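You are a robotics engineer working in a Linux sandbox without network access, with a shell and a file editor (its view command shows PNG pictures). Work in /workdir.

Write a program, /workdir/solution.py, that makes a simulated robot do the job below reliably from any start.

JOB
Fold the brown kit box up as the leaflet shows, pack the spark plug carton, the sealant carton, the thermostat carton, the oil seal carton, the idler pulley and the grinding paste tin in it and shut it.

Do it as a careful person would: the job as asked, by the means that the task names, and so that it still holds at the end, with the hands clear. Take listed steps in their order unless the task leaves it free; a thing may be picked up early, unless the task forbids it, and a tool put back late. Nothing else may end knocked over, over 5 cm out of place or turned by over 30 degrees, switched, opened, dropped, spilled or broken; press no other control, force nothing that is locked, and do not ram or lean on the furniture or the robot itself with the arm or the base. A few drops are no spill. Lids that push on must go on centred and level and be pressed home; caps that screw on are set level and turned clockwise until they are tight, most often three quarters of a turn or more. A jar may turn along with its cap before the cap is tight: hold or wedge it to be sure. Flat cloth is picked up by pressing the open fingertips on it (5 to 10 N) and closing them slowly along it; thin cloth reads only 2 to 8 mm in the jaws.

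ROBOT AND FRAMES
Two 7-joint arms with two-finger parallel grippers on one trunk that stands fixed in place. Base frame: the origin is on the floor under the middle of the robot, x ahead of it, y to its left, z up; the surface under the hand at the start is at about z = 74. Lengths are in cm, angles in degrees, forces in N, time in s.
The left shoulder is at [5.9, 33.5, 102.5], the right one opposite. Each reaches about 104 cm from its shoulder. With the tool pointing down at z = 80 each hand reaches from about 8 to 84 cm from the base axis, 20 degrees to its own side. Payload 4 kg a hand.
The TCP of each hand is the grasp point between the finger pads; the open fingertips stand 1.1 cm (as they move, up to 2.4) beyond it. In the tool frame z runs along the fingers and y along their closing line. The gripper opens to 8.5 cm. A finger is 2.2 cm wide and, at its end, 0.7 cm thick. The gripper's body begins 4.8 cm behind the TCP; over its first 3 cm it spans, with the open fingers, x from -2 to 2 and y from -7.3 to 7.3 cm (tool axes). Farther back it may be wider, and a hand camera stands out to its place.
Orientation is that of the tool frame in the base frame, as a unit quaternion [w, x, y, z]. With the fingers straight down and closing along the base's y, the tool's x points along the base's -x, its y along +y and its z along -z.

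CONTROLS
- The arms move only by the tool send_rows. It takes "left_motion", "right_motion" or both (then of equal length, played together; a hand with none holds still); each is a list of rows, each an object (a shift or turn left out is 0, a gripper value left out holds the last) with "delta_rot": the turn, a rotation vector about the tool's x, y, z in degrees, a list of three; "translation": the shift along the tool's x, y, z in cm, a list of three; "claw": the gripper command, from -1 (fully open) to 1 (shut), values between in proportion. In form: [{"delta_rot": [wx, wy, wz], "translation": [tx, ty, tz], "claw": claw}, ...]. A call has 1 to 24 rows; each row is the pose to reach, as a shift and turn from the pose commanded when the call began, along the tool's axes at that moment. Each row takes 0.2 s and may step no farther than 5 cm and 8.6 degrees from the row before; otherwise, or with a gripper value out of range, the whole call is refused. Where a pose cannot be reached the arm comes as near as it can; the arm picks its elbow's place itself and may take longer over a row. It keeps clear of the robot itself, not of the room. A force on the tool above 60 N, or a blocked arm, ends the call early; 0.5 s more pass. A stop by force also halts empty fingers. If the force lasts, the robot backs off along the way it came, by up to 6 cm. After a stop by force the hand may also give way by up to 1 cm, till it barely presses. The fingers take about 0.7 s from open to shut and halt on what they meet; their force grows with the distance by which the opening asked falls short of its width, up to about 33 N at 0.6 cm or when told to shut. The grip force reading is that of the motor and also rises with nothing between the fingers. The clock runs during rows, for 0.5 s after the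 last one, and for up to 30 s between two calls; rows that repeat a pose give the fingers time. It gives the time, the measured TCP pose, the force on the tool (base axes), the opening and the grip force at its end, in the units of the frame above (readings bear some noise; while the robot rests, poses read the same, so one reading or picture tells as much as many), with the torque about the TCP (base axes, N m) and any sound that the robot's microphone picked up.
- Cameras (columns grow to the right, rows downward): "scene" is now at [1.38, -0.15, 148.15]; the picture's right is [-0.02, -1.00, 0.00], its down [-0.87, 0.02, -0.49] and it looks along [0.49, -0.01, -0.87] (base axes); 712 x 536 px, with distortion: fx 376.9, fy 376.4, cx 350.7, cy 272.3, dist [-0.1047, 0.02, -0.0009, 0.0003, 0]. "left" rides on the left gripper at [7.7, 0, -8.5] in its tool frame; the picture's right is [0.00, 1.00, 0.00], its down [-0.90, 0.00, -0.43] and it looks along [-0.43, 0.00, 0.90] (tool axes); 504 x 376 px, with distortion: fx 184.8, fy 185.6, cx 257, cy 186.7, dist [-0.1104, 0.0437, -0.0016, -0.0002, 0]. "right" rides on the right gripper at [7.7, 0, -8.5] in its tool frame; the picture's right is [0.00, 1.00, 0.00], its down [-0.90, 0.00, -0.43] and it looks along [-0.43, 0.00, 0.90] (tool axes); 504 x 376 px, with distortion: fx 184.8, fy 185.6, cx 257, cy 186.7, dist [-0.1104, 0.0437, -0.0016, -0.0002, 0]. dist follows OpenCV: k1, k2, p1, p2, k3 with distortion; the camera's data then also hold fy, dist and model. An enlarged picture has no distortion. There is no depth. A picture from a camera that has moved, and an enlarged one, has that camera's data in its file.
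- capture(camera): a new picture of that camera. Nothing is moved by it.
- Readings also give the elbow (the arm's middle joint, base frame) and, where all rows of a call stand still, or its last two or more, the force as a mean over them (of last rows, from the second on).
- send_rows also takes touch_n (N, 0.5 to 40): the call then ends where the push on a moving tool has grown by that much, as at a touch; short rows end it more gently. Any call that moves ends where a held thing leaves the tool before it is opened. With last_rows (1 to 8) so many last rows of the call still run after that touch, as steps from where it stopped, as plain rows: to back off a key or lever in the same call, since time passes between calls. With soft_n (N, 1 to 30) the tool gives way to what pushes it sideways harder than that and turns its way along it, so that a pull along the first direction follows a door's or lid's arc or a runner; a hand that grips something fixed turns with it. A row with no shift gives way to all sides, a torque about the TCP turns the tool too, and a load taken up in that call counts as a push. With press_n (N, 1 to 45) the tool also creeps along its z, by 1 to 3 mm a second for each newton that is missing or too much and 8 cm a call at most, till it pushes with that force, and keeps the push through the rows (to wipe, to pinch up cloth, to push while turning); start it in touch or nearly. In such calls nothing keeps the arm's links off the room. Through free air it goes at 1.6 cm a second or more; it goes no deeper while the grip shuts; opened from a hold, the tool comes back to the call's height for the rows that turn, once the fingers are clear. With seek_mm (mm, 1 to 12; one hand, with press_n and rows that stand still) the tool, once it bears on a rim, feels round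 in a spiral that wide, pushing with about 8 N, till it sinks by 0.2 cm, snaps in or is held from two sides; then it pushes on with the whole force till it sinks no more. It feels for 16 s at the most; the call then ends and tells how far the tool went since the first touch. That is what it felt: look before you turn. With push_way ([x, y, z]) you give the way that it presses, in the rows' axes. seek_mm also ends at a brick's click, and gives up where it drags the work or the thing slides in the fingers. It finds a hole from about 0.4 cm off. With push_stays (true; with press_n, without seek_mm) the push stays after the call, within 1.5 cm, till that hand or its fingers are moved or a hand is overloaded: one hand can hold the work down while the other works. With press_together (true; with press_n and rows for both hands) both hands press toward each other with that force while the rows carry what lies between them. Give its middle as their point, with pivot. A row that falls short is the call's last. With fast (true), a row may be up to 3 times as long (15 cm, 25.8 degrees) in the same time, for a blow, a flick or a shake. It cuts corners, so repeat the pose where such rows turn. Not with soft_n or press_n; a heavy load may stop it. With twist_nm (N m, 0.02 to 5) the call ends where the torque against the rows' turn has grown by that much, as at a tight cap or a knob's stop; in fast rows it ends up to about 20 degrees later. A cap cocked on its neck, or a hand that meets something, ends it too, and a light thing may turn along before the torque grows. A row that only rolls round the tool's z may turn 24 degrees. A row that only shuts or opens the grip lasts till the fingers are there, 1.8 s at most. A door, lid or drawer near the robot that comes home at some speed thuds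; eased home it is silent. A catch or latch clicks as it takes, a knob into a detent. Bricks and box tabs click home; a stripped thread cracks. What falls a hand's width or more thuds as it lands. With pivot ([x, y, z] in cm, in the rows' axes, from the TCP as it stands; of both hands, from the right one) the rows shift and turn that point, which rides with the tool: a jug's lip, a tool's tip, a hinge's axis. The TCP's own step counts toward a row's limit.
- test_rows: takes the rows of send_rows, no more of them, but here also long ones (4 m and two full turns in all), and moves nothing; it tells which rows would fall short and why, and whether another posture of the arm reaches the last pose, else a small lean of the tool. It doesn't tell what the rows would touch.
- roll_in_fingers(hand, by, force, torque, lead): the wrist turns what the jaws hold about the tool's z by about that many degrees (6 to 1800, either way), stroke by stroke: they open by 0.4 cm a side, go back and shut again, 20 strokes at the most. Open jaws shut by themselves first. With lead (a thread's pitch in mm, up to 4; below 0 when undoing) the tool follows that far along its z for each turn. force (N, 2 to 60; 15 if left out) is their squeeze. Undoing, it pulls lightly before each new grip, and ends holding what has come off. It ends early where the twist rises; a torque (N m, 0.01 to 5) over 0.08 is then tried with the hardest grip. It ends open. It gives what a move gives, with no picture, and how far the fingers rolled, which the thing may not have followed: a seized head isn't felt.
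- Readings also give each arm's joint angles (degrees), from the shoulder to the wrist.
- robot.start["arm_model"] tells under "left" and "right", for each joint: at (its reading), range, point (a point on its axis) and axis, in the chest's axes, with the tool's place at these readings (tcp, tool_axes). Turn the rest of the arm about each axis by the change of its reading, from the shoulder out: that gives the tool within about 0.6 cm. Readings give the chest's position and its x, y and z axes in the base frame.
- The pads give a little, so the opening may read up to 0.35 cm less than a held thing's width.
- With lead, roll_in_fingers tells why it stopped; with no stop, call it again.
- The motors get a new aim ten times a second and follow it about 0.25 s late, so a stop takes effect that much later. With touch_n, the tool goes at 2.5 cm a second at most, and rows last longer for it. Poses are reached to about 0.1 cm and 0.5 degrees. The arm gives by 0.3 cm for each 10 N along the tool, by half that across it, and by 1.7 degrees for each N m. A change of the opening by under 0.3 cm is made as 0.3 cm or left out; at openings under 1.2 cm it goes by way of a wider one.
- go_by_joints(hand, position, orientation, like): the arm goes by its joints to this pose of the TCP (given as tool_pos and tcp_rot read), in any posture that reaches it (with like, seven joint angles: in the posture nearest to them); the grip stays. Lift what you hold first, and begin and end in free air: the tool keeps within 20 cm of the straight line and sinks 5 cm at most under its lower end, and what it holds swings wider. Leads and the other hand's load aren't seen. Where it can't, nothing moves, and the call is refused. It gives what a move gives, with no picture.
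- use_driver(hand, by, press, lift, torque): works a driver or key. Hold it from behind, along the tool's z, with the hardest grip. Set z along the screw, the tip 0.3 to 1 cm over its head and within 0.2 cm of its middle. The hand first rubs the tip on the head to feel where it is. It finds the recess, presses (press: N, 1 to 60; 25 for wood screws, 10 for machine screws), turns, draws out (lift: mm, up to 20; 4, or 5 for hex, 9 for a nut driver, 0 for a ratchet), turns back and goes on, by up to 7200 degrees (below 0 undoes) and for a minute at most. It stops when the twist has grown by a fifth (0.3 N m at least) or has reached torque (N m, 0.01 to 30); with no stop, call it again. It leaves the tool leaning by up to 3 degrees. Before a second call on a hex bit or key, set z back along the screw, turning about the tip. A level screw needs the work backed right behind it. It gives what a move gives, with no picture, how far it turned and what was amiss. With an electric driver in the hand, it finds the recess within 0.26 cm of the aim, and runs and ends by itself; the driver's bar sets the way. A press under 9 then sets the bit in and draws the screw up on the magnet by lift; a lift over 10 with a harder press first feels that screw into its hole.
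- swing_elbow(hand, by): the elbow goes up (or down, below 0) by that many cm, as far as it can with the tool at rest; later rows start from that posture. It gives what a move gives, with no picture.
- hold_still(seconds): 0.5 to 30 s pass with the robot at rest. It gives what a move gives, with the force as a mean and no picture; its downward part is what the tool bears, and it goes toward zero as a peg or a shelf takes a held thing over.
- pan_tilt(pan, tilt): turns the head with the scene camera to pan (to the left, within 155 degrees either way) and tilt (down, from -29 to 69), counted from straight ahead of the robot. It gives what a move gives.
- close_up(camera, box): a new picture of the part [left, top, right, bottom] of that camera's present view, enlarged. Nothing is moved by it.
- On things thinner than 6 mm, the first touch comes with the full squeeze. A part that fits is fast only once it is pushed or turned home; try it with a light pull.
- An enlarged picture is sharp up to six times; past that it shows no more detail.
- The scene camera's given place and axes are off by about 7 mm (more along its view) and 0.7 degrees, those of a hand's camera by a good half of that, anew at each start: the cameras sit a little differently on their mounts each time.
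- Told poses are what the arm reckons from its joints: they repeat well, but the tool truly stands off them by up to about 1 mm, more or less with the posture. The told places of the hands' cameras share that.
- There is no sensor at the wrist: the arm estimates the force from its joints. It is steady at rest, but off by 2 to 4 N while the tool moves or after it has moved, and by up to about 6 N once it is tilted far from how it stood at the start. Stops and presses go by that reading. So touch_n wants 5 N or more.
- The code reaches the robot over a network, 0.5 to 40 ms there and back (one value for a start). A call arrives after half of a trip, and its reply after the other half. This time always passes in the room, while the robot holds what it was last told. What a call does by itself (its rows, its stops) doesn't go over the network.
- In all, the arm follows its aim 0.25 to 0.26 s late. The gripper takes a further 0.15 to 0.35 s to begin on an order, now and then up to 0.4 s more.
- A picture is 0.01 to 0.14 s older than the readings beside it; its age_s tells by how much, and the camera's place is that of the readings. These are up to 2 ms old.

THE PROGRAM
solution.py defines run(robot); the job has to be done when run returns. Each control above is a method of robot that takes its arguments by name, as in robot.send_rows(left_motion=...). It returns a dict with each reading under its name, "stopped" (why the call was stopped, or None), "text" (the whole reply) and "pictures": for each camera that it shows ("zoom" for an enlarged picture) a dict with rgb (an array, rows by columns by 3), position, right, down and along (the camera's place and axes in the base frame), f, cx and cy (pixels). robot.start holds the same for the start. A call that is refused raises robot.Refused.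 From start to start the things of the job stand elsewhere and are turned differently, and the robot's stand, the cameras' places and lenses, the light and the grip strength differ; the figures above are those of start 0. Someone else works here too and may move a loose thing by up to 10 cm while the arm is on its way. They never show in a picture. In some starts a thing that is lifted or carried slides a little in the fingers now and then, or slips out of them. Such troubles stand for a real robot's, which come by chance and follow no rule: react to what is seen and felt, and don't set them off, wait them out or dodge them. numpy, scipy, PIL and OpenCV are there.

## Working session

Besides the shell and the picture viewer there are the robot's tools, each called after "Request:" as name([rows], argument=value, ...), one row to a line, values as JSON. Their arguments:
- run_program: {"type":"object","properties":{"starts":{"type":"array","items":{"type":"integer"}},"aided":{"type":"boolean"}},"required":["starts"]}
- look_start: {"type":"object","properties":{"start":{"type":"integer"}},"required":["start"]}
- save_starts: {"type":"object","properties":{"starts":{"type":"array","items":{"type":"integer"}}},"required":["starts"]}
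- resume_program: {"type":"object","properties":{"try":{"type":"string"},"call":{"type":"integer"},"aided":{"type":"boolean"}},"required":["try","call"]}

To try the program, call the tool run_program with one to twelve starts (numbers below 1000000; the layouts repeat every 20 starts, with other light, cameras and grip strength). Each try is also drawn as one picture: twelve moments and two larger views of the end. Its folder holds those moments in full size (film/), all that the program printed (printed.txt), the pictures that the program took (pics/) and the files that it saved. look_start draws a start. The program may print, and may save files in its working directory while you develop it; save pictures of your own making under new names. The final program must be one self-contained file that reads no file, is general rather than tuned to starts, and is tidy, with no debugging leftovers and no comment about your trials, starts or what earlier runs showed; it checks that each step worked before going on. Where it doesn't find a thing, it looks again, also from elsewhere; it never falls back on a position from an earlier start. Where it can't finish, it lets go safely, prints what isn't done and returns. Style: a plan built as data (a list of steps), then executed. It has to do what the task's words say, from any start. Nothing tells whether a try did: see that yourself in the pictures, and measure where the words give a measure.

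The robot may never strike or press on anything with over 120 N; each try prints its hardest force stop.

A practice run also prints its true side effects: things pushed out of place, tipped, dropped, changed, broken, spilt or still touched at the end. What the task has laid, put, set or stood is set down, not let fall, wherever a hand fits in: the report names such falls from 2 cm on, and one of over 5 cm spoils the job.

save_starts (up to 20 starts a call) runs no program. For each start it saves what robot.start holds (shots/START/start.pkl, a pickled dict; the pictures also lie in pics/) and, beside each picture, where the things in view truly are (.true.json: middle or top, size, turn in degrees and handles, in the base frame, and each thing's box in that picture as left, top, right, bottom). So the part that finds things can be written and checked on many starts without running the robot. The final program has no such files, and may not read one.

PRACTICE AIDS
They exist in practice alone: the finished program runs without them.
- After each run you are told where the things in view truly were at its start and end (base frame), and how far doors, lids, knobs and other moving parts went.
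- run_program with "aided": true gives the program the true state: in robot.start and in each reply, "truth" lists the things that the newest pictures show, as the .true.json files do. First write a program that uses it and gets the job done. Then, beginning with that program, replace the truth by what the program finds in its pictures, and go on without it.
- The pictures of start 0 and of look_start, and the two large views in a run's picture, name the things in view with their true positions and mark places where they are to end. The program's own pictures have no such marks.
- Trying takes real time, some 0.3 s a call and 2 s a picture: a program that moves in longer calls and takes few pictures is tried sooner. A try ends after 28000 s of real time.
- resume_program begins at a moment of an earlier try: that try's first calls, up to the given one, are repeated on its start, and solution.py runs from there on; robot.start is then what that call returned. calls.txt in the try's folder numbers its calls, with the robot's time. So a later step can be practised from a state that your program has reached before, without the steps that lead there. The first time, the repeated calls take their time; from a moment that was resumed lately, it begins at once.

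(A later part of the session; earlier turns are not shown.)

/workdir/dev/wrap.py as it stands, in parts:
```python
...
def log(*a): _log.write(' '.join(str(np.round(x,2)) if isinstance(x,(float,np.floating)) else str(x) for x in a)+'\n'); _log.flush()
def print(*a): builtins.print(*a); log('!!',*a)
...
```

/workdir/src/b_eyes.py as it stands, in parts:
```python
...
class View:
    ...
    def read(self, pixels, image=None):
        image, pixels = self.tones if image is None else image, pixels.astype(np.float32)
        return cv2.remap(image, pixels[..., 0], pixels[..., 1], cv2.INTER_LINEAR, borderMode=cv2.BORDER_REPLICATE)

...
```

Request:
run_program(starts=[322,323,324,325,326,327,328,329], aided=true)

```text
start 322: the program ran to its end; ended at 780 s after 413 calls; force stops 0; side effects: kit pulley was dropped, not set down; idler pulley was let fall 8 cm into its place; picture: runs/103_start322/film.png
truly, at the start (base frame, cm): brown kit box middle [43.5, -12.9, 74.1], turned 6.0 degrees; spark plug carton middle [32.0, 33.9, 75.2], turned 43.0 degrees; brown kit box inside top [43.4, -12.7, 74.3], turned 6.0 degrees; sealant carton middle [48.7, 33.9, 75.1], turned 84.0 degrees; thermostat carton middle [48.9, -40.0, 75.4], turned -173.0 degrees; oil seal carton middle [38.5, -44.3, 74.9], turned 148.0 degrees; idler pulley middle [58.8, -38.1, 75.2], turned 46.0 degrees; grinding paste tin middle [41.6, 24.8, 75.2], turned -134.0 degrees; brown kit box wall top middle [45.0, -26.6, 74.1], turned to -0.0 degrees (shut 90.0, open 0.0); brown kit box front wall middle [44.6, -23.6, 74.1], turned to -0.0 degrees (shut 90.0, open 0.0); brown kit box inner wall middle [45.3, -29.5, 74.1], turned to -0.0 degrees (shut 90.0, open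 0.0); brown kit box lid middle [41.2, 8.1, 74.1], turned to 0.0 degrees (shut 90.0, open 0.0); brown kit box right front ear middle [57.9, -22.1, 74.1], turned to -0.0 degrees (shut 90.0, open 0.0); brown kit box right lid wing middle [53.3, 9.8, 74.1], turned to 0.0 degrees (shut 90.0, open 0.0); brown kit box back wall middle [42.3, -2.1, 74.1], turned to -0.0 degrees (shut 90.0, open 0.0); brown kit box lid flap middle [40.1, 17.9, 74.1], turned to 0.0 degrees (shut 90.0, open 0.0)
truly, at the end (base frame, cm): brown kit box middle [43.6, -11.2, 74.1], turned 4.0 degrees; spark plug carton middle [37.0, -8.8, 75.5], turned 95.0 degrees; brown kit box inside top [43.6, -11.0, 74.3], turned 4.0 degrees; sealant carton middle [46.4, -4.8, 75.7], turned -174.0 degrees; thermostat carton middle [49.5, -8.9, 75.7], turned -174.0 degrees; oil seal carton middle [50.3, -14.4, 75.2], turned -174.0 degrees; idler pulley middle [47.0, -28.0, 75.2], turned -62.0 degrees; grinding paste tin middle [41.0, 31.9, 75.2], turned -134.0 degrees; brown kit box lid flap middle [41.4, 18.4, 76.8], turned to 65.6 degrees (shut 90.0, open 0.0); brown kit box wall top middle [44.2, -19.0, 79.5], turned to 83.1 degrees (shut 90.0, open 0.0); brown kit box front wall middle [44.3, -19.3, 76.8], turned to 89.5 degrees (shut 90.0, open 0.0); brown kit box lid middle [42.0, 9.9, 74.6], turned to -0.6 degrees (shut 90.0, open 0.0); brown kit box inner wall middle [44.2, -18.6, 76.9], turned to 96.0 degrees (shut 90.0, open 0.0); brown kit box left lid wing middle [31.8, 9.4, 76.6], turned to 88.4 degrees (shut 90.0, open 0.0); brown kit box right lid wing middle [52.1, 10.9, 76.6], turned to 92.6 degrees (shut 90.0, open 0.0); brown kit box left front ear middle [36.5, -19.6, 76.9], turned to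 89.6 degrees (shut 90.0, open 0.0)
truly, parts that move: brown kit box wall top turns from 90 (shut) to 0 (open) degrees: -0 at the start, -1.4 to 83.6 on the way, 83.1 at the end; brown kit box front wall turns from 90 (shut) to 0 (open) degrees: -0 at the start, -0.1 to 90.5 on the way, 89.5 at the end; brown kit box inner wall turns from 90 (shut) to 0 (open) degrees: -0 at the start, -0 to 130.6 on the way, 96 at the end; brown kit box lid turns from 90 (shut) to 0 (open) degrees: 0 at the start, -0.9 to 0.2 on the way, -0.6 at the end; brown kit box right front ear turns from 90 (shut) to 0 (open) degrees: -0 at the start, -76.8 to 160.1 on the way, 89.6 at the end; brown kit box right lid wing turns from 90 (shut) to 0 (open) degrees: 0 at the start, 0 to 165.3 on the way, 92.6 at the end; brown kit box back wall turns from 90 (shut) to 0 (open) degrees: -0 at the start, -0.1 to 89 on the way, 2.1 at the end; brown kit box lid flap turns from 90 (shut) to 0 (open) degrees: 0 at the start, -1.9 to 119 on the way, 65.6 at the end
pack the spark plug carton: the held thing left the tool (injected)
pack the spark plug carton: the spark plug carton is not in the fingers
pack the sealant carton: the held thing left the tool (injected)
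pack the idler pulley: the held thing left the tool (injected)
pack the idler pulley: the idler pulley is not in the fingers
pack the idler pulley: the idler pulley is not in the fingers
pack the idler pulley: the idler pulley is not in the fingers
pack the idler pulley: the idler pulley is not in the fingers
pack the idler pulley: the idler pulley is not in the fingers
Not done: pack the idler pulley

start 323: the program ran to its end; ended at 789 s after 401 calls; force stops 0; side effects: none; picture: runs/103_start323/film.png
truly, at the start (base frame, cm): brown kit box middle [55.3, -21.7, 74.1], turned 28.0 degrees; spark plug carton middle [51.0, 21.3, 75.2], turned -13.0 degrees; brown kit box inside top [55.2, -21.5, 74.3], turned 28.0 degrees; sealant carton middle [50.4, 32.1, 75.1], turned -15.0 degrees; thermostat carton middle [56.6, -49.1, 75.4], turned 117.0 degrees; oil seal carton middle [68.9, -42.3, 74.9], turned -153.0 degrees; idler pulley middle [63.8, -57.9, 75.2], turned -91.0 degrees; grinding paste tin middle [65.3, 28.4, 75.2], turned -121.0 degrees; brown kit box left front ear middle [48.6, -37.4, 74.1], turned to -0.0 degrees (shut 90.0, open 0.0); brown kit box front wall middle [60.4, -31.2, 74.1], turned to -0.0 degrees (shut 90.0, open 0.0); brown kit box wall top middle [61.8, -33.9, 74.1], turned to -0.0 degrees (shut 90.0, open 0.0); brown kit box left side middle [43.5, -27.9, 74.1], turned to 0.0 degrees (shut 90.0, open 0.0); brown kit box inner wall middle [63.1, -36.5, 74.1], turned to -0.0 degrees (shut 90.0, open 0.0); brown kit box lid flap middle [40.7, 5.7, 74.1], turned to 0.0 degrees (shut 90.0, open 0.0); brown kit box left back ear middle [38.5, -18.4, 74.1], turned to 0.0 degrees (shut 90.0, open 0.0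); brown kit box lid middle [45.4, -3.0, 74.1], turned to -0.0 degrees (shut 90.0, open 0.0)
truly, at the end (base frame, cm): brown kit box middle [50.2, -10.0, 74.1], turned 19.0 degrees; brown kit box wall top middle [52.7, -17.4, 79.5], turned to 83.5 degrees (shut 90.0, open 0.0); brown kit box front wall middle [52.8, -17.7, 76.8], turned to 89.5 degrees (shut 90.0, open 0.0); brown kit box inner wall middle [52.6, -17.1, 76.9], turned to 95.7 degrees (shut 90.0, open 0.0); brown kit box lid flap middle [52.5, -16.6, 76.9], turned to 86.5 degrees (shut 90.0, open 0.0); brown kit box left front ear middle [45.4, -19.9, 76.8], turned to 89.6 degrees (shut 90.0, open 0.0); brown kit box lid middle [50.0, -9.3, 79.3], turned to 93.4 degrees (shut 90.0, open 0.0); brown kit box left lid wing middle [40.5, -12.9, 77.2], turned to 90.8 degrees (shut 90.0, open 0.0); brown kit box left side middle [40.1, -13.4, 76.8], turned to 89.5 degrees (shut 90.0, open 0.0); brown kit box right lid wing middle [59.8, -6.3, 77.2], turned to 88.0 degrees (shut 90.0, open 0.0); brown kit box right side middle [60.3, -6.6, 76.8], turned to 89.5 degrees (shut 90.0, open 0.0); brown kit box back wall middle [47.6, -2.2, 76.8], turned to 87.9 degrees (shut 90.0, open 0.0); brown kit box left back ear middle [40.4, -5.0, 76.8], turned to 89.5 degrees (shut 90.0, open 0.0); leaflet middle [87.5, -13.3, 87.3], turned -81.0 degrees
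truly, parts that move: brown kit box left front ear turns from 90 (shut) to 0 (open) degrees: -0 at the start, -78.3 to 159.9 on the way, 89.6 at the end; brown kit box front wall turns from 90 (shut) to 0 (open) degrees: -0 at the start, -0.1 to 90.5 on the way, 89.5 at the end; brown kit box wall top turns from 90 (shut) to 0 (open) degrees: -0 at the start, -1.6 to 84 on the way, 83.5 at the end; brown kit box left side turns from 90 (shut) to 0 (open) degrees: 0 at the start, 0 to 161 on the way, 89.5 at the end; brown kit box inner wall turns from 90 (shut) to 0 (open) degrees: -0 at the start, -0 to 131.6 on the way, 95.7 at the end; brown kit box lid flap turns from 90 (shut) to 0 (open) degrees: 0 at the start, -1.4 to 119.2 on the way, 86.5 at the end; brown kit box left back ear turns from 90 (shut) to 0 (open) degrees: 0 at the start, -78.2 to 159.3 on the way, 89.5 at the end; brown kit box lid turns from 90 (shut) to 0 (open) degrees: -0 at the start, -25.1 to 93.4 on the way, 93.4 at the end
pack the spark plug carton: the held thing left the tool (injected)
pack the sealant carton: the held thing left the tool (injected)
pack the idler pulley: the held thing left the tool (injected)

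start 324: the program ran to its end; ended at 895 s after 453 calls; force stops 0; side effects: kit pulley was dropped, not set down; idler pulley was let fall 8 cm into its place; picture: runs/103_start324/film.png
truly, at the start (base frame, cm): brown kit box middle [52.6, -18.4, 74.1], turned -24.0 degrees; spark plug carton middle [41.2, 30.6, 75.2], turned -8.0 degrees; brown kit box inside top [52.7, -18.2, 74.3], turned -24.0 degrees; sealant carton middle [67.9, 24.8, 75.1], turned 10.0 degrees; thermostat carton middle [37.0, -36.9, 75.4], turned 75.0 degrees; oil seal carton middle [36.8, -50.5, 74.9], turned 4.0 degrees; idler pulley middle [57.4, -42.1, 75.2], turned 60.0 degrees; grinding paste tin middle [41.6, 8.5, 75.2], turned -104.0 degrees; brown kit box left lid wing middle [50.3, 6.2, 74.1], turned to 0.0 degrees (shut 90.0, open 0.0); brown kit box left back ear middle [44.9, -3.1, 74.1], turned to 0.0 degrees (shut 90.0, open 0.0); brown kit box inner wall middle [45.7, -33.6, 74.1], turned to -0.0 degrees (shut 90.0, open 0.0); brown kit box wall top middle [46.9, -31.0, 74.1], turned to -0.0 degrees (shut 90.0, open 0.0); brown kit box lid middle [61.3, 0.8, 74.1], turned to 0.0 degrees (shut 90.0, open 0.0); brown kit box back wall middle [57.1, -8.5, 74.1], turned to -0.0 degrees (shut 90.0, open 0.0); brown kit box front wall middle [48.1, -28.2, 74.1], turned to -0.0 degrees (shut 90.0, open 0.0); brown kit box left side middle [40.5, -12.9, 74.1], turned to 0.0 degrees (shut 90.0, open 0.0)
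truly, at the end (base frame, cm): brown kit box middle [51.9, -10.0, 74.1], turned 2.0 degrees; spark plug carton middle [45.5, -7.2, 75.5], turned -89.0 degrees; brown kit box inside top [51.9, -9.8, 74.3], turned 2.0 degrees; sealant carton middle [55.0, -4.0, 75.4], turned 2.0 degrees; thermostat carton middle [57.8, -8.3, 75.7], turned 91.0 degrees; oil seal carton middle [58.3, -14.0, 75.2], turned 2.0 degrees; idler pulley middle [52.5, -26.4, 75.2], turned -71.0 degrees; grinding paste tin middle [37.0, 22.0, 75.2], turned -103.0 degrees; brown kit box lid flap middle [51.0, 19.6, 76.9], turned to 64.5 degrees (shut 90.0, open 0.0); brown kit box wall top middle [52.2, -17.8, 79.5], turned to 88.3 degrees (shut 90.0, open 0.0); brown kit box lid middle [51.2, 11.1, 74.7], turned to -1.9 degrees (shut 90.0, open 0.0); brown kit box front wall middle [52.2, -18.2, 76.8], turned to 89.5 degrees (shut 90.0, open 0.0); brown kit box inner wall middle [52.1, -17.5, 76.9], turned to 90.9 degrees (shut 90.0, open 0.0); brown kit box right lid wing middle [61.3, 11.7, 76.7], turned to 91.9 degrees (shut 90.0, open 0.0); brown kit box left lid wing middle [40.4, 11.1, 76.6], turned to 72.6 degrees (shut 90.0, open 0.0); brown kit box back wall middle [51.6, 0.8, 74.3], turned to 3.5 degrees (shut 90.0, open 0.0)
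truly, parts that move: brown kit box left lid wing turns from 90 (shut) to 0 (open) degrees: 0 at the start, 0 to 161.5 on the way, 72.6 at the end; brown kit box left back ear turns from 90 (shut) to 0 (open) degrees: 0 at the start, -77.5 to 158.6 on the way, 86.8 at the end; brown kit box inner wall turns from 90 (shut) to 0 (open) degrees: -0 at the start, -0 to 127.5 on the way, 90.9 at the end; brown kit box wall top turns from 90 (shut) to 0 (open) degrees: -0 at the start, -0 to 90.2 on the way, 88.3 at the end; brown kit box lid turns from 90 (shut) to 0 (open) degrees: 0 at the start, -1.9 to 2.3 on the way, -1.9 at the end; brown kit box back wall turns from 90 (shut) to 0 (open) degrees: -0 at the start, -0.1 to 88.4 on the way, 3.5 at the end; brown kit box front wall turns from 90 (shut) to 0 (open) degrees: -0 at the start, -0.1 to 90.5 on the way, 89.5 at the end; brown kit box left side turns from 90 (shut) to 0 (open) degrees: 0 at the start, 0 to 160.8 on the way, 89.2 at the end
pack the spark plug carton: the held thing left the tool (injected)
pack the spark plug carton: the spark plug carton is not in the fingers
pack the sealant carton: the held thing left the tool (injected)
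pack the idler pulley: the held thing left the tool (injected)
pack the idler pulley: the idler pulley is not to be seen
pack the idler pulley: the idler pulley is not to be seen
pack the idler pulley: the idler pulley is not to be seen
pack the idler pulley: the idler pulley is not to be seen
pack the idler pulley: the idler pulley is not to be seen
Not done: pack the idler pulley

start 325: the program ran to its end; ended at 948 s after 475 calls; force stops 1, the hardest at 68 N; side effects: none; picture: runs/103_start325/film.png
truly, at the start (base frame, cm): brown kit box middle [50.0, -20.9, 74.1], turned -12.0 degrees; spark plug carton middle [65.2, 23.8, 75.2], turned -71.0 degrees; brown kit box inside top [50.0, -20.7, 74.3], turned -12.0 degrees; sealant carton middle [54.7, 24.1, 75.1], turned -97.0 degrees; thermostat carton middle [56.2, -52.5, 75.4], turned 129.0 degrees; oil seal carton middle [43.7, -49.4, 74.9], turned 57.0 degrees; idler pulley middle [68.8, -46.6, 75.2], turned -12.0 degrees; grinding paste tin middle [45.4, 22.4, 75.2], turned 24.0 degrees; brown kit box front wall middle [47.7, -31.5, 74.1], turned to -0.0 degrees (shut 90.0, open 0.0); brown kit box wall top middle [47.1, -34.4, 74.1], turned to -0.0 degrees (shut 90.0, open 0.0); brown kit box inner wall middle [46.4, -37.3, 74.1], turned to -0.0 degrees (shut 90.0, open 0.0); brown kit box right front ear middle [60.7, -34.2, 74.1], turned to -0.0 degrees (shut 90.0, open 0.0); brown kit box right side middle [63.0, -23.7, 74.1], turned to 0.0 degrees (shut 90.0, open 0.0); brown kit box lid flap middle [56.6, 9.4, 74.1], turned to 0.0 degrees (shut 90.0, open 0.0); brown kit box left front ear middle [34.7, -28.6, 74.1], turned to -0.0 degrees (shut 90.0, open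 0.0); brown kit box lid middle [54.5, -0.3, 74.1], turned to 0.0 degrees (shut 90.0, open 0.0)
truly, at the end (base frame, cm): brown kit box middle [56.3, -19.1, 74.1], turned 2.0 degrees; spark plug carton middle [49.8, -16.5, 75.5], turned -87.0 degrees; brown kit box inside top [56.3, -18.9, 74.3], turned 2.0 degrees; sealant carton middle [59.4, -13.2, 75.4], turned 1.0 degrees; thermostat carton middle [62.2, -17.4, 75.7], turned -177.0 degrees; oil seal carton middle [62.8, -23.0, 75.2], turned 92.0 degrees; idler pulley middle [50.3, -23.4, 75.5], turned 26.0 degrees; grinding paste tin middle [56.0, -19.7, 75.5], turned 102.0 degrees; brown kit box wall top middle [56.6, -26.9, 79.5], turned to 74.0 degrees (shut 90.0, open 0.0); brown kit box front wall middle [56.6, -27.3, 76.8], turned to 89.7 degrees (shut 90.0, open 0.0); brown kit box inner wall middle [56.6, -26.6, 77.0], turned to 104.9 degrees (shut 90.0, open 0.0); brown kit box left front ear middle [48.8, -27.2, 76.9], turned to 89.6 degrees (shut 90.0, open 0.0); brown kit box lid flap middle [55.6, -0.6, 92.7], turned to 65.9 degrees (shut 90.0, open 0.0); brown kit box lid middle [55.7, -3.1, 84.3], turned to 18.9 degrees (shut 90.0, open 0.0); brown kit box right side middle [67.0, -18.7, 76.8], turned to 88.3 degrees (shut 90.0, open 0.0); brown kit box left side middle [45.6, -19.5, 76.8], turned to 88.7 degrees (shut 90.0, open 0.0)
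truly, parts that move: brown kit box front wall turns from 90 (shut) to 0 (open) degrees: -0 at the start, -0.1 to 90.5 on the way, 89.7 at the end; brown kit box wall top turns from 90 (shut) to 0 (open) degrees: -0 at the start, -0 to 81.3 on the way, 74 at the end; brown kit box inner wall turns from 90 (shut) to 0 (open) degrees: -0 at the start, -0 to 130.5 on the way, 104.9 at the end; brown kit box right front ear turns from 90 (shut) to 0 (open) degrees: -0 at the start, -76.7 to 159.4 on the way, 89.6 at the end; brown kit box right side turns from 90 (shut) to 0 (open) degrees: 0 at the start, 0 to 160.6 on the way, 88.3 at the end; brown kit box lid flap turns from 90 (shut) to 0 (open) degrees: 0 at the start, -2.3 to 117.7 on the way, 65.9 at the end; brown kit box left front ear turns from 90 (shut) to 0 (open) degrees: -0 at the start, -78.4 to 159.9 on the way, 89.6 at the end; brown kit box lid turns from 90 (shut) to 0 (open) degrees: 0 at the start, -9.6 to 40.6 on the way, 18.9 at the end
clear the way: stopped in row 4 (left hand): the force on the tool changed by as much as was asked; the commanded pose now lies on the row's line, as far along as the tool got
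pack the spark plug carton: the held thing left the tool (injected)
pack the spark plug carton: the spark plug carton is not in the fingers
pack the spark plug carton: stopped in row 3 (left hand): the force on the tool changed by as much as was asked; the commanded pose now lies on the row's line, as far along as the tool got
pack the spark plug carton: the spark plug carton is not in the fingers
pack the sealant carton: the held thing left the tool (injected)
pack the idler pulley: the held thing left the tool (injected)
shut the lid: stopped in row 2 (left hand): the force on the tool passed its limit at 68 N (the readings are from after the stop); the commanded pose is now the measured one
shut the lid: the box is not to be seen as it should be
shut the lid: the box is not to be seen as it should be
shut the lid: the box is not to be seen as it should be
shut the lid: the box is not to be seen as it should be
shut the lid: the box is not to be seen as it should be
Not done: shut the lid

start 326: the program ran to its end; ended at 557 s after 261 calls; force stops 0; side effects: none; picture: runs/103_start326/film.png
truly, at the start (base frame, cm): brown kit box middle [56.6, -18.4, 74.1], turned 8.0 degrees; spark plug carton middle [78.9, 15.0, 75.2], turned 132.0 degrees; brown kit box inside top [56.6, -18.2, 74.3], turned 8.0 degrees; sealant carton middle [68.6, 20.7, 75.1], turned 109.0 degrees; thermostat carton middle [55.4, -50.5, 75.4], turned -131.0 degrees; oil seal carton middle [53.6, -59.8, 74.9], turned 144.0 degrees; idler pulley middle [82.5, -51.2, 75.2], turned -98.0 degrees; grinding paste tin middle [49.2, 21.5, 75.2], turned 164.0 degrees; brown kit box lid flap middle [52.5, 12.3, 74.1], turned to 0.0 degrees (shut 90.0, open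 0.0); brown kit box lid middle [53.8, 2.6, 74.1], turned to 0.0 degrees (shut 90.0, open 0.0); brown kit box right lid wing middle [65.9, 4.5, 74.1], turned to 0.0 degrees (shut 90.0, open 0.0); brown kit box left lid wing middle [41.6, 1.3, 74.1], turned to 0.0 degrees (shut 90.0, open 0.0); brown kit box back wall middle [55.2, -7.6, 74.1], turned to -0.0 degrees (shut 90.0, open 0.0); brown kit box left front ear middle [44.8, -30.8, 74.1], turned to -0.0 degrees (shut 90.0, open 0.0); brown kit box right back ear middle [68.4, -5.9, 74.1], turned to 0.0 degrees (shut 90.0, open 0.0); brown kit box inner wall middle [58.8, -35.0, 74.1], turned to -0.0 degrees (shut 90.0, open 0.0)
truly, at the end (base frame, cm): brown kit box middle [46.9, -34.6, 75.3], turned 5.0 degrees; spark plug carton middle [52.7, -12.5, 75.5], turned 95.0 degrees; brown kit box inside top [46.9, -34.4, 75.4], turned 5.0 degrees; sealant carton middle [68.6, 20.7, 75.1], turned 109.0 degrees; thermostat carton middle [55.4, -50.5, 75.4], turned -131.0 degrees; oil seal carton middle [53.6, -59.8, 74.9], turned 144.0 degrees; idler pulley middle [82.5, -51.2, 75.2], turned -98.0 degrees; grinding paste tin middle [47.1, 24.9, 75.2], turned 164.0 degrees; brown kit box right side middle [57.5, -33.3, 77.9], turned to 88.8 degrees (shut 90.0, open 0.0); brown kit box wall top middle [47.5, -41.6, 81.7], turned to 81.1 degrees (shut 90.0, open 0.0); brown kit box inner wall middle [47.5, -41.6, 79.1], turned to 98.0 degrees (shut 90.0, open 0.0); brown kit box front wall middle [47.5, -42.3, 79.1], turned to 89.5 degrees (shut 90.0, open 0.0); brown kit box right back ear middle [53.9, -25.7, 76.9], turned to 87.3 degrees (shut 90.0, open 0.0); brown kit box left front ear middle [39.8, -42.6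, 79.1], turned to 89.6 degrees (shut 90.0, open 0.0); brown kit box back wall middle [46.0, -23.9, 74.2], turned to 8.1 degrees (shut 90.0, open 0.0); brown kit box left side middle [36.2, -35.2, 77.9], turned to 88.8 degrees (shut 90.0, open 0.0)
truly, parts that move: brown kit box lid flap turns from 90 (shut) to 0 (open) degrees: 0 at the start, -1 to 114.7 on the way, 63.3 at the end; brown kit box lid turns from 90 (shut) to 0 (open) degrees: 0 at the start, -3.5 to 2.2 on the way, -0 at the end; brown kit box right lid wing turns from 90 (shut) to 0 (open) degrees: 0 at the start, 0 to 163.7 on the way, 91.1 at the end; brown kit box left lid wing turns from 90 (shut) to 0 (open) degrees: 0 at the start, 0 to 160.6 on the way, 90.5 at the end; brown kit box back wall turns from 90 (shut) to 0 (open) degrees: -0 at the start, -0.1 to 88.3 on the way, 8.1 at the end; brown kit box left front ear turns from 90 (shut) to 0 (open) degrees: -0 at the start, -77.7 to 159.5 on the way, 89.6 at the end; brown kit box right back ear turns from 90 (shut) to 0 (open) degrees: 0 at the start, -75.3 to 158.8 on the way, 87.3 at the end; brown kit box inner wall turns from 90 (shut) to 0 (open) degrees: -0 at the start, -0 to 131.6 on the way, 98 at the end
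raise the first side wall: the far wall stands at 2 degrees
pack the spark plug carton: the held thing left the tool (injected)
pack the spark plug carton: the spark plug carton is not in the fingers
pack the spark plug carton: the box is not to be seen as it should be
pack the spark plug carton: the box is not to be seen as it should be
pack the spark plug carton: the box is not to be seen as it should be
pack the spark plug carton: the box is not to be seen as it should be
Not done: pack the spark plug carton

start 327: the program ran to its end; ended at 871 s after 442 calls; force stops 0; side effects: none; picture: runs/103_start327/film.png
truly, at the start (base frame, cm): brown kit box middle [55.9, 3.7, 74.1], turned 34.0 degrees; spark plug carton middle [60.8, 42.0, 75.2], turned -91.0 degrees; brown kit box inside top [55.8, 3.9, 74.3], turned 34.0 degrees; sealant carton middle [46.9, 43.9, 75.1], turned 68.0 degrees; thermostat carton middle [50.4, -29.0, 75.4], turned 66.0 degrees; oil seal carton middle [77.6, -24.1, 74.9], turned -83.0 degrees; idler pulley middle [71.6, -32.0, 75.2], turned 51.0 degrees; grinding paste tin middle [61.8, 32.9, 75.2], turned 26.0 degrees; brown kit box left front ear middle [51.0, -12.6, 74.1], turned to -0.0 degrees (shut 90.0, open 0.0); brown kit box front wall middle [62.1, -5.2, 74.1], turned to -0.0 degrees (shut 90.0, open 0.0); brown kit box left side middle [45.0, -3.8, 74.1], turned to 0.0 degrees (shut 90.0, open 0.0); brown kit box wall top middle [63.7, -7.7, 74.1], turned to -0.0 degrees (shut 90.0, open 0.0); brown kit box inner wall middle [65.4, -10.1, 74.1], turned to -0.0 degrees (shut 90.0, open 0.0); brown kit box lid flap middle [38.4, 29.3, 74.1], turned to 0.0 degrees (shut 90.0, open 0.0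); brown kit box right lid wing middle [53.9, 28.4, 74.1], turned to 0.0 degrees (shut 90.0, open 0.0); brown kit box lid middle [44.0, 21.2, 74.1], turned to -0.0 degrees (shut 90.0, open 0.0)
truly, at the end (base frame, cm): brown kit box middle [53.6, -3.5, 74.1], turned 8.0 degrees; spark plug carton middle [46.9, -1.6, 75.5], turned -82.0 degrees; brown kit box inside top [53.6, -3.4, 74.3], turned 8.0 degrees; sealant carton middle [55.9, 2.5, 75.4], turned -172.0 degrees; thermostat carton middle [59.3, -1.3, 75.7], turned 98.0 degrees; oil seal carton middle [60.4, -6.9, 75.2], turned 8.0 degrees; idler pulley middle [61.0, -28.0, 75.2], turned -58.0 degrees; grinding paste tin middle [61.8, 32.9, 75.2], turned 26.0 degrees; brown kit box lid flap middle [49.3, 25.8, 77.2], turned to 62.8 degrees (shut 90.0, open 0.0); brown kit box wall top middle [54.7, -11.3, 79.5], turned to 85.9 degrees (shut 90.0, open 0.0); brown kit box lid middle [50.5, 17.4, 74.8], turned to -0.7 degrees (shut 90.0, open 0.0); brown kit box front wall middle [54.8, -11.6, 76.8], turned to 89.5 degrees (shut 90.0, open 0.0); brown kit box inner wall middle [54.7, -10.9, 76.9], turned to 93.3 degrees (shut 90.0, open 0.0); brown kit box right lid wing middle [60.6, 19.1, 76.9], turned to 90.8 degrees (shut 90.0, open 0.0); brown kit box left lid wing middle [40.4, 16.1, 76.9], turned to 90.9 degrees (shut 90.0, open 0.0); brown kit box back wall middle [52.0, 7.2, 74.3], turned to 3.4 degrees (shut 90.0, open 0.0)
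truly, parts that move: brown kit box left front ear turns from 90 (shut) to 0 (open) degrees: -0 at the start, -76.4 to 158.8 on the way, 89.6 at the end; brown kit box front wall turns from 90 (shut) to 0 (open) degrees: -0 at the start, -0.1 to 90.5 on the way, 89.5 at the end; brown kit box left side turns from 90 (shut) to 0 (open) degrees: 0 at the start, 0 to 160.5 on the way, 89.1 at the end; brown kit box wall top turns from 90 (shut) to 0 (open) degrees: -0 at the start, -0 to 87.5 on the way, 85.9 at the end; brown kit box inner wall turns from 90 (shut) to 0 (open) degrees: -0 at the start, -0 to 133.4 on the way, 93.3 at the end; brown kit box lid flap turns from 90 (shut) to 0 (open) degrees: 0 at the start, -2.4 to 114.3 on the way, 62.8 at the end; brown kit box right lid wing turns from 90 (shut) to 0 (open) degrees: 0 at the start, 0 to 160.9 on the way, 90.8 at the end; brown kit box lid turns from 90 (shut) to 0 (open) degrees: -0 at the start, -0.7 to 2.5 on the way, -0.7 at the end
pack the spark plug carton: the held thing left the tool (injected)
pack the sealant carton: the held thing left the tool (injected)
pack the idler pulley: the held thing left the tool (injected)
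pack the idler pulley: the idler pulley is not in the fingers
pack the idler pulley: the idler pulley is not to be seen
pack the idler pulley: the idler pulley is not to be seen
pack the idler pulley: the idler pulley is not to be seen
pack the idler pulley: the idler pulley is not to be seen
Not done: pack the idler pulley

start 328: the program ran to its end; ended at 784 s after 391 calls; force stops 0; side effects: none; picture: runs/103_start328/film.png
truly, at the start (base frame, cm): brown kit box middle [57.3, -7.8, 74.1], turned -12.0 degrees; spark plug carton middle [50.3, 32.0, 75.2], turned -80.0 degrees; brown kit box inside top [57.3, -7.6, 74.3], turned -12.0 degrees; sealant carton middle [82.1, 26.1, 75.1], turned 116.0 degrees; thermostat carton middle [42.3, -30.4, 75.4], turned -28.0 degrees; oil seal carton middle [47.0, -42.9, 74.9], turned 136.0 degrees; idler pulley middle [72.9, -37.5, 75.2], turned 147.0 degrees; grinding paste tin middle [60.2, 37.0, 75.2], turned -136.0 degrees; brown kit box inner wall middle [53.8, -24.1, 74.1], turned to -0.0 degrees (shut 90.0, open 0.0); brown kit box wall top middle [54.4, -21.3, 74.1], turned to -0.0 degrees (shut 90.0, open 0.0); brown kit box front wall middle [55.0, -18.4, 74.1], turned to -0.0 degrees (shut 90.0, open 0.0); brown kit box right front ear middle [68.1, -21.1, 74.1], turned to -0.0 degrees (shut 90.0, open 0.0); brown kit box left lid wing middle [49.8, 15.8, 74.1], turned to 0.0 degrees (shut 90.0, open 0.0); brown kit box left front ear middle [42.0, -15.5, 74.1], turned to -0.0 degrees (shut 90.0, open 0.0); brown kit box left back ear middle [46.6, 5.5, 74.1], turned to 0.0 degrees (shut 90.0, open 0.0); brown kit box lid middle [61.7, 12.9, 74.1], turned to 0.0 degrees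 (shut 90.0, open 0.0)
truly, at the end (base frame, cm): brown kit box middle [56.0, -8.4, 74.1], turned -1.0 degrees; brown kit box wall top middle [55.8, -16.3, 79.5], turned to 82.2 degrees (shut 90.0, open 0.0); brown kit box front wall middle [55.8, -16.6, 76.8], turned to 89.5 degrees (shut 90.0, open 0.0); brown kit box inner wall middle [55.8, -15.9, 76.9], turned to 97.0 degrees (shut 90.0, open 0.0); brown kit box lid flap middle [55.8, -15.4, 76.9], turned to 86.1 degrees (shut 90.0, open 0.0); brown kit box left front ear middle [48.1, -16.1, 76.8], turned to 89.6 degrees (shut 90.0, open 0.0); brown kit box lid middle [56.0, -7.7, 79.3], turned to 93.7 degrees (shut 90.0, open 0.0); brown kit box right lid wing middle [66.2, -8.2, 77.2], turned to 89.3 degrees (shut 90.0, open 0.0); brown kit box right side middle [66.6, -8.6, 76.8], turned to 89.5 degrees (shut 90.0, open 0.0); brown kit box left lid wing middle [45.8, -7.8, 77.2], turned to 89.4 degrees (shut 90.0, open 0.0); brown kit box left side middle [45.3, -8.2, 76.8], turned to 89.5 degrees (shut 90.0, open 0.0); brown kit box back wall middle [56.1, -0.1, 76.8], turned to 87.7 degrees (shut 90.0, open 0.0); brown kit box left back ear middle [48.4, -0.4, 76.8], turned to 89.7 degrees (shut 90.0, open 0.0); short boot middle [53.8, -65.2, 74.9], turned -180.0 degrees; short boot middle [41.8, -68.7, 74.9], turned 0.0 degrees
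truly, parts that move: brown kit box inner wall turns from 90 (shut) to 0 (open) degrees: -0 at the start, -0 to 129.4 on the way, 97 at the end; brown kit box wall top turns from 90 (shut) to 0 (open) degrees: -0 at the start, -0 to 82.5 on the way, 82.2 at the end; brown kit box front wall turns from 90 (shut) to 0 (open) degrees: -0 at the start, -0.1 to 90.5 on the way, 89.5 at the end; brown kit box right front ear turns from 90 (shut) to 0 (open) degrees: -0 at the start, -75.2 to 158.8 on the way, 89.6 at the end; brown kit box left lid wing turns from 90 (shut) to 0 (open) degrees: 0 at the start, 0 to 158.6 on the way, 89.4 at the end; brown kit box left front ear turns from 90 (shut) to 0 (open) degrees: -0 at the start, -77 to 159.2 on the way, 89.6 at the end; brown kit box left back ear turns from 90 (shut) to 0 (open) degrees: 0 at the start, -77 to 158.6 on the way, 89.7 at the end; brown kit box lid turns from 90 (shut) to 0 (open) degrees: 0 at the start, -1.7 to 93.7 on the way, 93.7 at the end
pack the spark plug carton: the held thing left the tool (injected)
pack the sealant carton: the held thing left the tool (injected)
pack the idler pulley: the held thing left the tool (injected)

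start 329: the program ran to its end; ended at 601 s after 287 calls; force stops 0; side effects: none; picture: runs/103_start329/film.png
truly, at the start (base frame, cm): brown kit box middle [58.5, -17.3, 74.1], turned 14.0 degrees; spark plug carton middle [50.8, 20.8, 75.2], turned -2.0 degrees; brown kit box inside top [58.4, -17.1, 74.3], turned 14.0 degrees; sealant carton middle [71.3, 21.0, 75.1], turned 82.0 degrees; thermostat carton middle [37.0, -42.3, 75.4], turned -9.0 degrees; oil seal carton middle [46.6, -50.3, 74.9], turned 143.0 degrees; idler pulley middle [62.1, -45.8, 75.2], turned -51.0 degrees; grinding paste tin middle [50.0, 31.2, 75.2], turned 3.0 degrees; brown kit box left front ear middle [48.2, -31.0, 74.1], turned to -0.0 degrees (shut 90.0, open 0.0); brown kit box lid flap middle [50.8, 12.8, 74.1], turned to 0.0 degrees (shut 90.0, open 0.0); brown kit box lid middle [53.2, 3.2, 74.1], turned to 0.0 degrees (shut 90.0, open 0.0); brown kit box left side middle [45.6, -20.6, 74.1], turned to 0.0 degrees (shut 90.0, open 0.0); brown kit box right lid wing middle [65.0, 6.6, 74.1], turned to 0.0 degrees (shut 90.0, open 0.0); brown kit box wall top middle [61.9, -30.6, 74.1], turned to -0.0 degrees (shut 90.0, open 0.0); brown kit box inner wall middle [62.6, -33.5, 74.1], turned to -0.0 degrees (shut 90.0, open 0.0); brown kit box front wall middle [61.2, -27.7, 74.1], turned to -0.0 degrees (shut 90.0, open 0.0)
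truly, at the end (base frame, cm): brown kit box middle [83.3, -8.0, 78.4], turned 96.0 degrees; spark plug carton middle [80.6, -16.4, 77.8], turned 7.0 degrees; brown kit box inside top [83.1, -8.0, 78.4], turned 96.0 degrees; sealant carton middle [64.5, 2.9, 75.1], turned 180.0 degrees; thermostat carton middle [37.0, -42.3, 75.4], turned -9.0 degrees; oil seal carton middle [46.6, -50.3, 74.9], turned 143.0 degrees; idler pulley middle [62.1, -45.8, 75.2], turned -51.0 degrees; grinding paste tin middle [50.0, 31.2, 75.2], turned 3.0 degrees; brown kit box left lid wing middle [64.2, -20.0, 76.2], turned to 90.8 degrees (shut 90.0, open 0.0); brown kit box lid flap middle [55.0, -10.7, 76.2], turned to 64.4 degrees (shut 90.0, open 0.0); brown kit box left back ear middle [75.8, -16.5, 76.5], turned to 83.4 degrees (shut 90.0, open 0.0); brown kit box lid middle [63.5, -9.9, 74.2], turned to -0.0 degrees (shut 90.0, open 0.0); brown kit box left side middle [83.0, -18.8, 80.7], turned to 88.8 degrees (shut 90.0, open 0.0); brown kit box back wall middle [73.8, -8.9, 74.1], turned to 31.5 degrees (shut 90.0, open 0.0); brown kit box right lid wing middle [62.2, 0.4, 76.2], turned to 84.5 degrees (shut 90.0, open 0.0); brown kit box right back ear middle [74.4, -1.0, 76.5], turned to 86.3 degrees (shut 90.0, open 0.0)
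truly, parts that move: brown kit box left front ear turns from 90 (shut) to 0 (open) degrees: -0 at the start, -76.8 to 158.5 on the way, 89.6 at the end; brown kit box lid flap turns from 90 (shut) to 0 (open) degrees: 0 at the start, -1.8 to 116.6 on the way, 64.4 at the end; brown kit box lid turns from 90 (shut) to 0 (open) degrees: 0 at the start, -4.3 to 2.4 on the way, -0 at the end; brown kit box left side turns from 90 (shut) to 0 (open) degrees: 0 at the start, 0 to 160.6 on the way, 88.8 at the end; brown kit box right lid wing turns from 90 (shut) to 0 (open) degrees: 0 at the start, 0 to 161 on the way, 84.5 at the end; brown kit box wall top turns from 90 (shut) to 0 (open) degrees: -0 at the start, -0 to 82.3 on the way, 82.1 at the end; brown kit box inner wall turns from 90 (shut) to 0 (open) degrees: -0 at the start, -0 to 126.2 on the way, 97.1 at the end; brown kit box front wall turns from 90 (shut) to 0 (open) degrees: -0 at the start, -0.1 to 90.5 on the way, 89.5 at the end
pack the spark plug carton: the held thing left the tool (injected)
pack the sealant carton: the held thing left the tool (injected)
pack the sealant carton: the box is not to be seen as it should be
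pack the sealant carton: the box is not to be seen as it should be
pack the sealant carton: the box is not to be seen as it should be
pack the sealant carton: the box is not to be seen as it should be
pack the sealant carton: the box is not to be seen as it should be
Not done: pack the sealant carton
```

```bash
cd /workdir; python3 - <<'EOF'
import glob,re
for d in sorted(glob.glob('/workdir/runs/*')):
    try: L=open(d+'/log.txt').read().split('\n')
    except: continue
    st=''
    for i,l in enumerate(L):
        if l[:1]=='#': st=l.split(' call')[0]
        if 'held thing left' in l and l.startswith('    ') and ('pack' in st or 'clear' in st):
            m=re.search(r'tip\[([^\]]*)\].*row (\d+)',l)
            nxt=[x for x in L[i+1:i+8] if x.strip().startswith(('part','patch'))][:1]
            t=re.search(r'z(\S+) tilt (\S+)',nxt[0]) if nxt else None
            print(d[-12:],st[4:22],m and m.groups(),t and t.groups())
EOF
```

```text
059_start102 pack the sealant c ('11.7 51.  17.6', '6') ('1.1', '0')
059_start105 pack the spark plu ('-2.6 -1.1  2.7', '1') ('1.5', '0')
059_start105 pack the sealant c (' 2.5 47.6 11.2', '4') ('1.1', '0')
062_start123 pack the oil seal  (' 15.9 -30.3   9.1', '5') ('0.9', '0')
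062_start126 pack the oil seal  (' -2.8 -19.6   9. ', '9') ('0.9', '0')
065_start131 pack the idler pul ('-13.1 -18.3   8.9', '6') ('1.2', '0')
065_start132 pack the spark plu ('20.6 51.3 10.6', '5') ('1.2', '0')
065_start134 lear the way ('-4.5 38.2  9.1', '5') ('1.3', '2')
067_start142 pack the thermosta ('  4.9 -23.3   9. ', '5') ('1.4', '0')
067_start144 pack the idler pul ('  3.8 -28.1   9. ', '6') ('1.2', '0')
067_start146 pack the thermosta (' -1.2 -26.9   9.2', '8') ('1.4', '0')
075_start158 pack the thermosta ('  2.8 -23.2   9.1', '10') ('2.9', '25')
075_start163 lear the way ('16.4 39.6  9.1', '5') ('1.2', '0')
076_start158 pack the thermosta ('  2.7 -23.3   9.1', '10') ('2.6', '20')
079_start163 pack the thermosta (' 4.6 -8.6  9.1', '7') ('1.4', '180')
079_start163 pack the oil seal  (' 10.6 -26.4   6.4', '15') None
080_start168 pack the spark plu ('-6.2 39.7 13.4', '6') ('1.2', '0')
080_start172 pack the thermosta (' 16.8 -23.2   9. ', '5') ('1.4', '0')
080_start174 pack the sealant c ('27.6 21.4 11.4', '5') ('1.1', '0')
080_start174 pack the thermosta ('  0.5 -23.7   9.2', '6') ('1.4', '0')
082_start179 pack the oil seal  ('-1.4 -7.7  9.2', '16') ('0.9', '0')
082_start180 pack the thermosta (' 11.4 -16.5   9. ', '10') ('1.4', '0')
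082_start187 pack the oil seal  ('  9.4 -17.2   9. ', '11') ('0.9', '0')
089_start195 pack the thermosta ('  8.1 -12.9   9.1', '16') ('1.4', '0')
091_start189 pack the thermosta ('-10.1 -20.5   9. ', '9') ('1.4', '0')
091_start190 pack the idler pul (' 14.1 -28.8   9. ', '5') ('1.2', '0')
091_start194 pack the idler pul (' 10.6 -34.4   9.3', '9') ('1.2', '0')
091_start194 pack the idler pul ('  9.8 -31.9   9.2', '7') ('1.2', '0')
091_start194 pack the idler pul (' 13.7 -38.8   9.1', '7') ('1.2', '0')
091_start197 pack the idler pul ('  8.4 -16.1   9.1', '12') ('1.2', '0')
092_start303 pack the thermosta ('  2.3 -37.8   9. ', '5') ('1.4', '0')
092_start303 pack the thermosta ('  2.6 -27.2   9. ', '9') ('1.4', '0')
092_start306 pack the thermosta (' -2.  -29.4   9.1', '7') ('1.4', '0')
092_start306 pack the idler pul (' 14.4 -30.3   9. ', '7') ('1.2', '0')
092_start307 pack the spark plu ('13.3 42.5 11.4', '5') ('1.2', '0')
092_start310 pack the idler pul (' 12.8 -26.9   9. ', '6') ('1.2', '0')
095_start308 see that all is pa ('-1.9  8.2  8.6', '6') ('1.5', '0')
095_start308 see that all is pa ('-2.2  8.2  8.5', '6') ('1.5', '0')
102_start317 pack the spark plu (' 5.2 41.2 10.4', '5') ('1.2', '0')
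102_start317 pack the oil seal  (' 12.1 -18.6   9.1', '6') ('0.9', '0')
102_start317 pack the grinding  (' 7.9 22.4 13.1', '7') ('1.6', '0')
102_start318 pack the idler pul (' 19.4 -34.1   9.1', '6') ('1.2', '0')
103_start322 pack the spark plu ('-5.6 24.   8.6', '6') ('1.5', '0')
103_start324 pack the spark plu ('-5.4 19.   8.7', '6') ('1.5', '0')
103_start325 pack the spark plu (' 5.6 20.   8. ', '5') ('1.5', '0')
103_start326 pack the spark plu (' 5.7 20.5  8.5', '6') ('1.5', '0')
103_start329 pack the spark plu ('-12.2  30.1  13.2', '8') ('1.2', '0')
```

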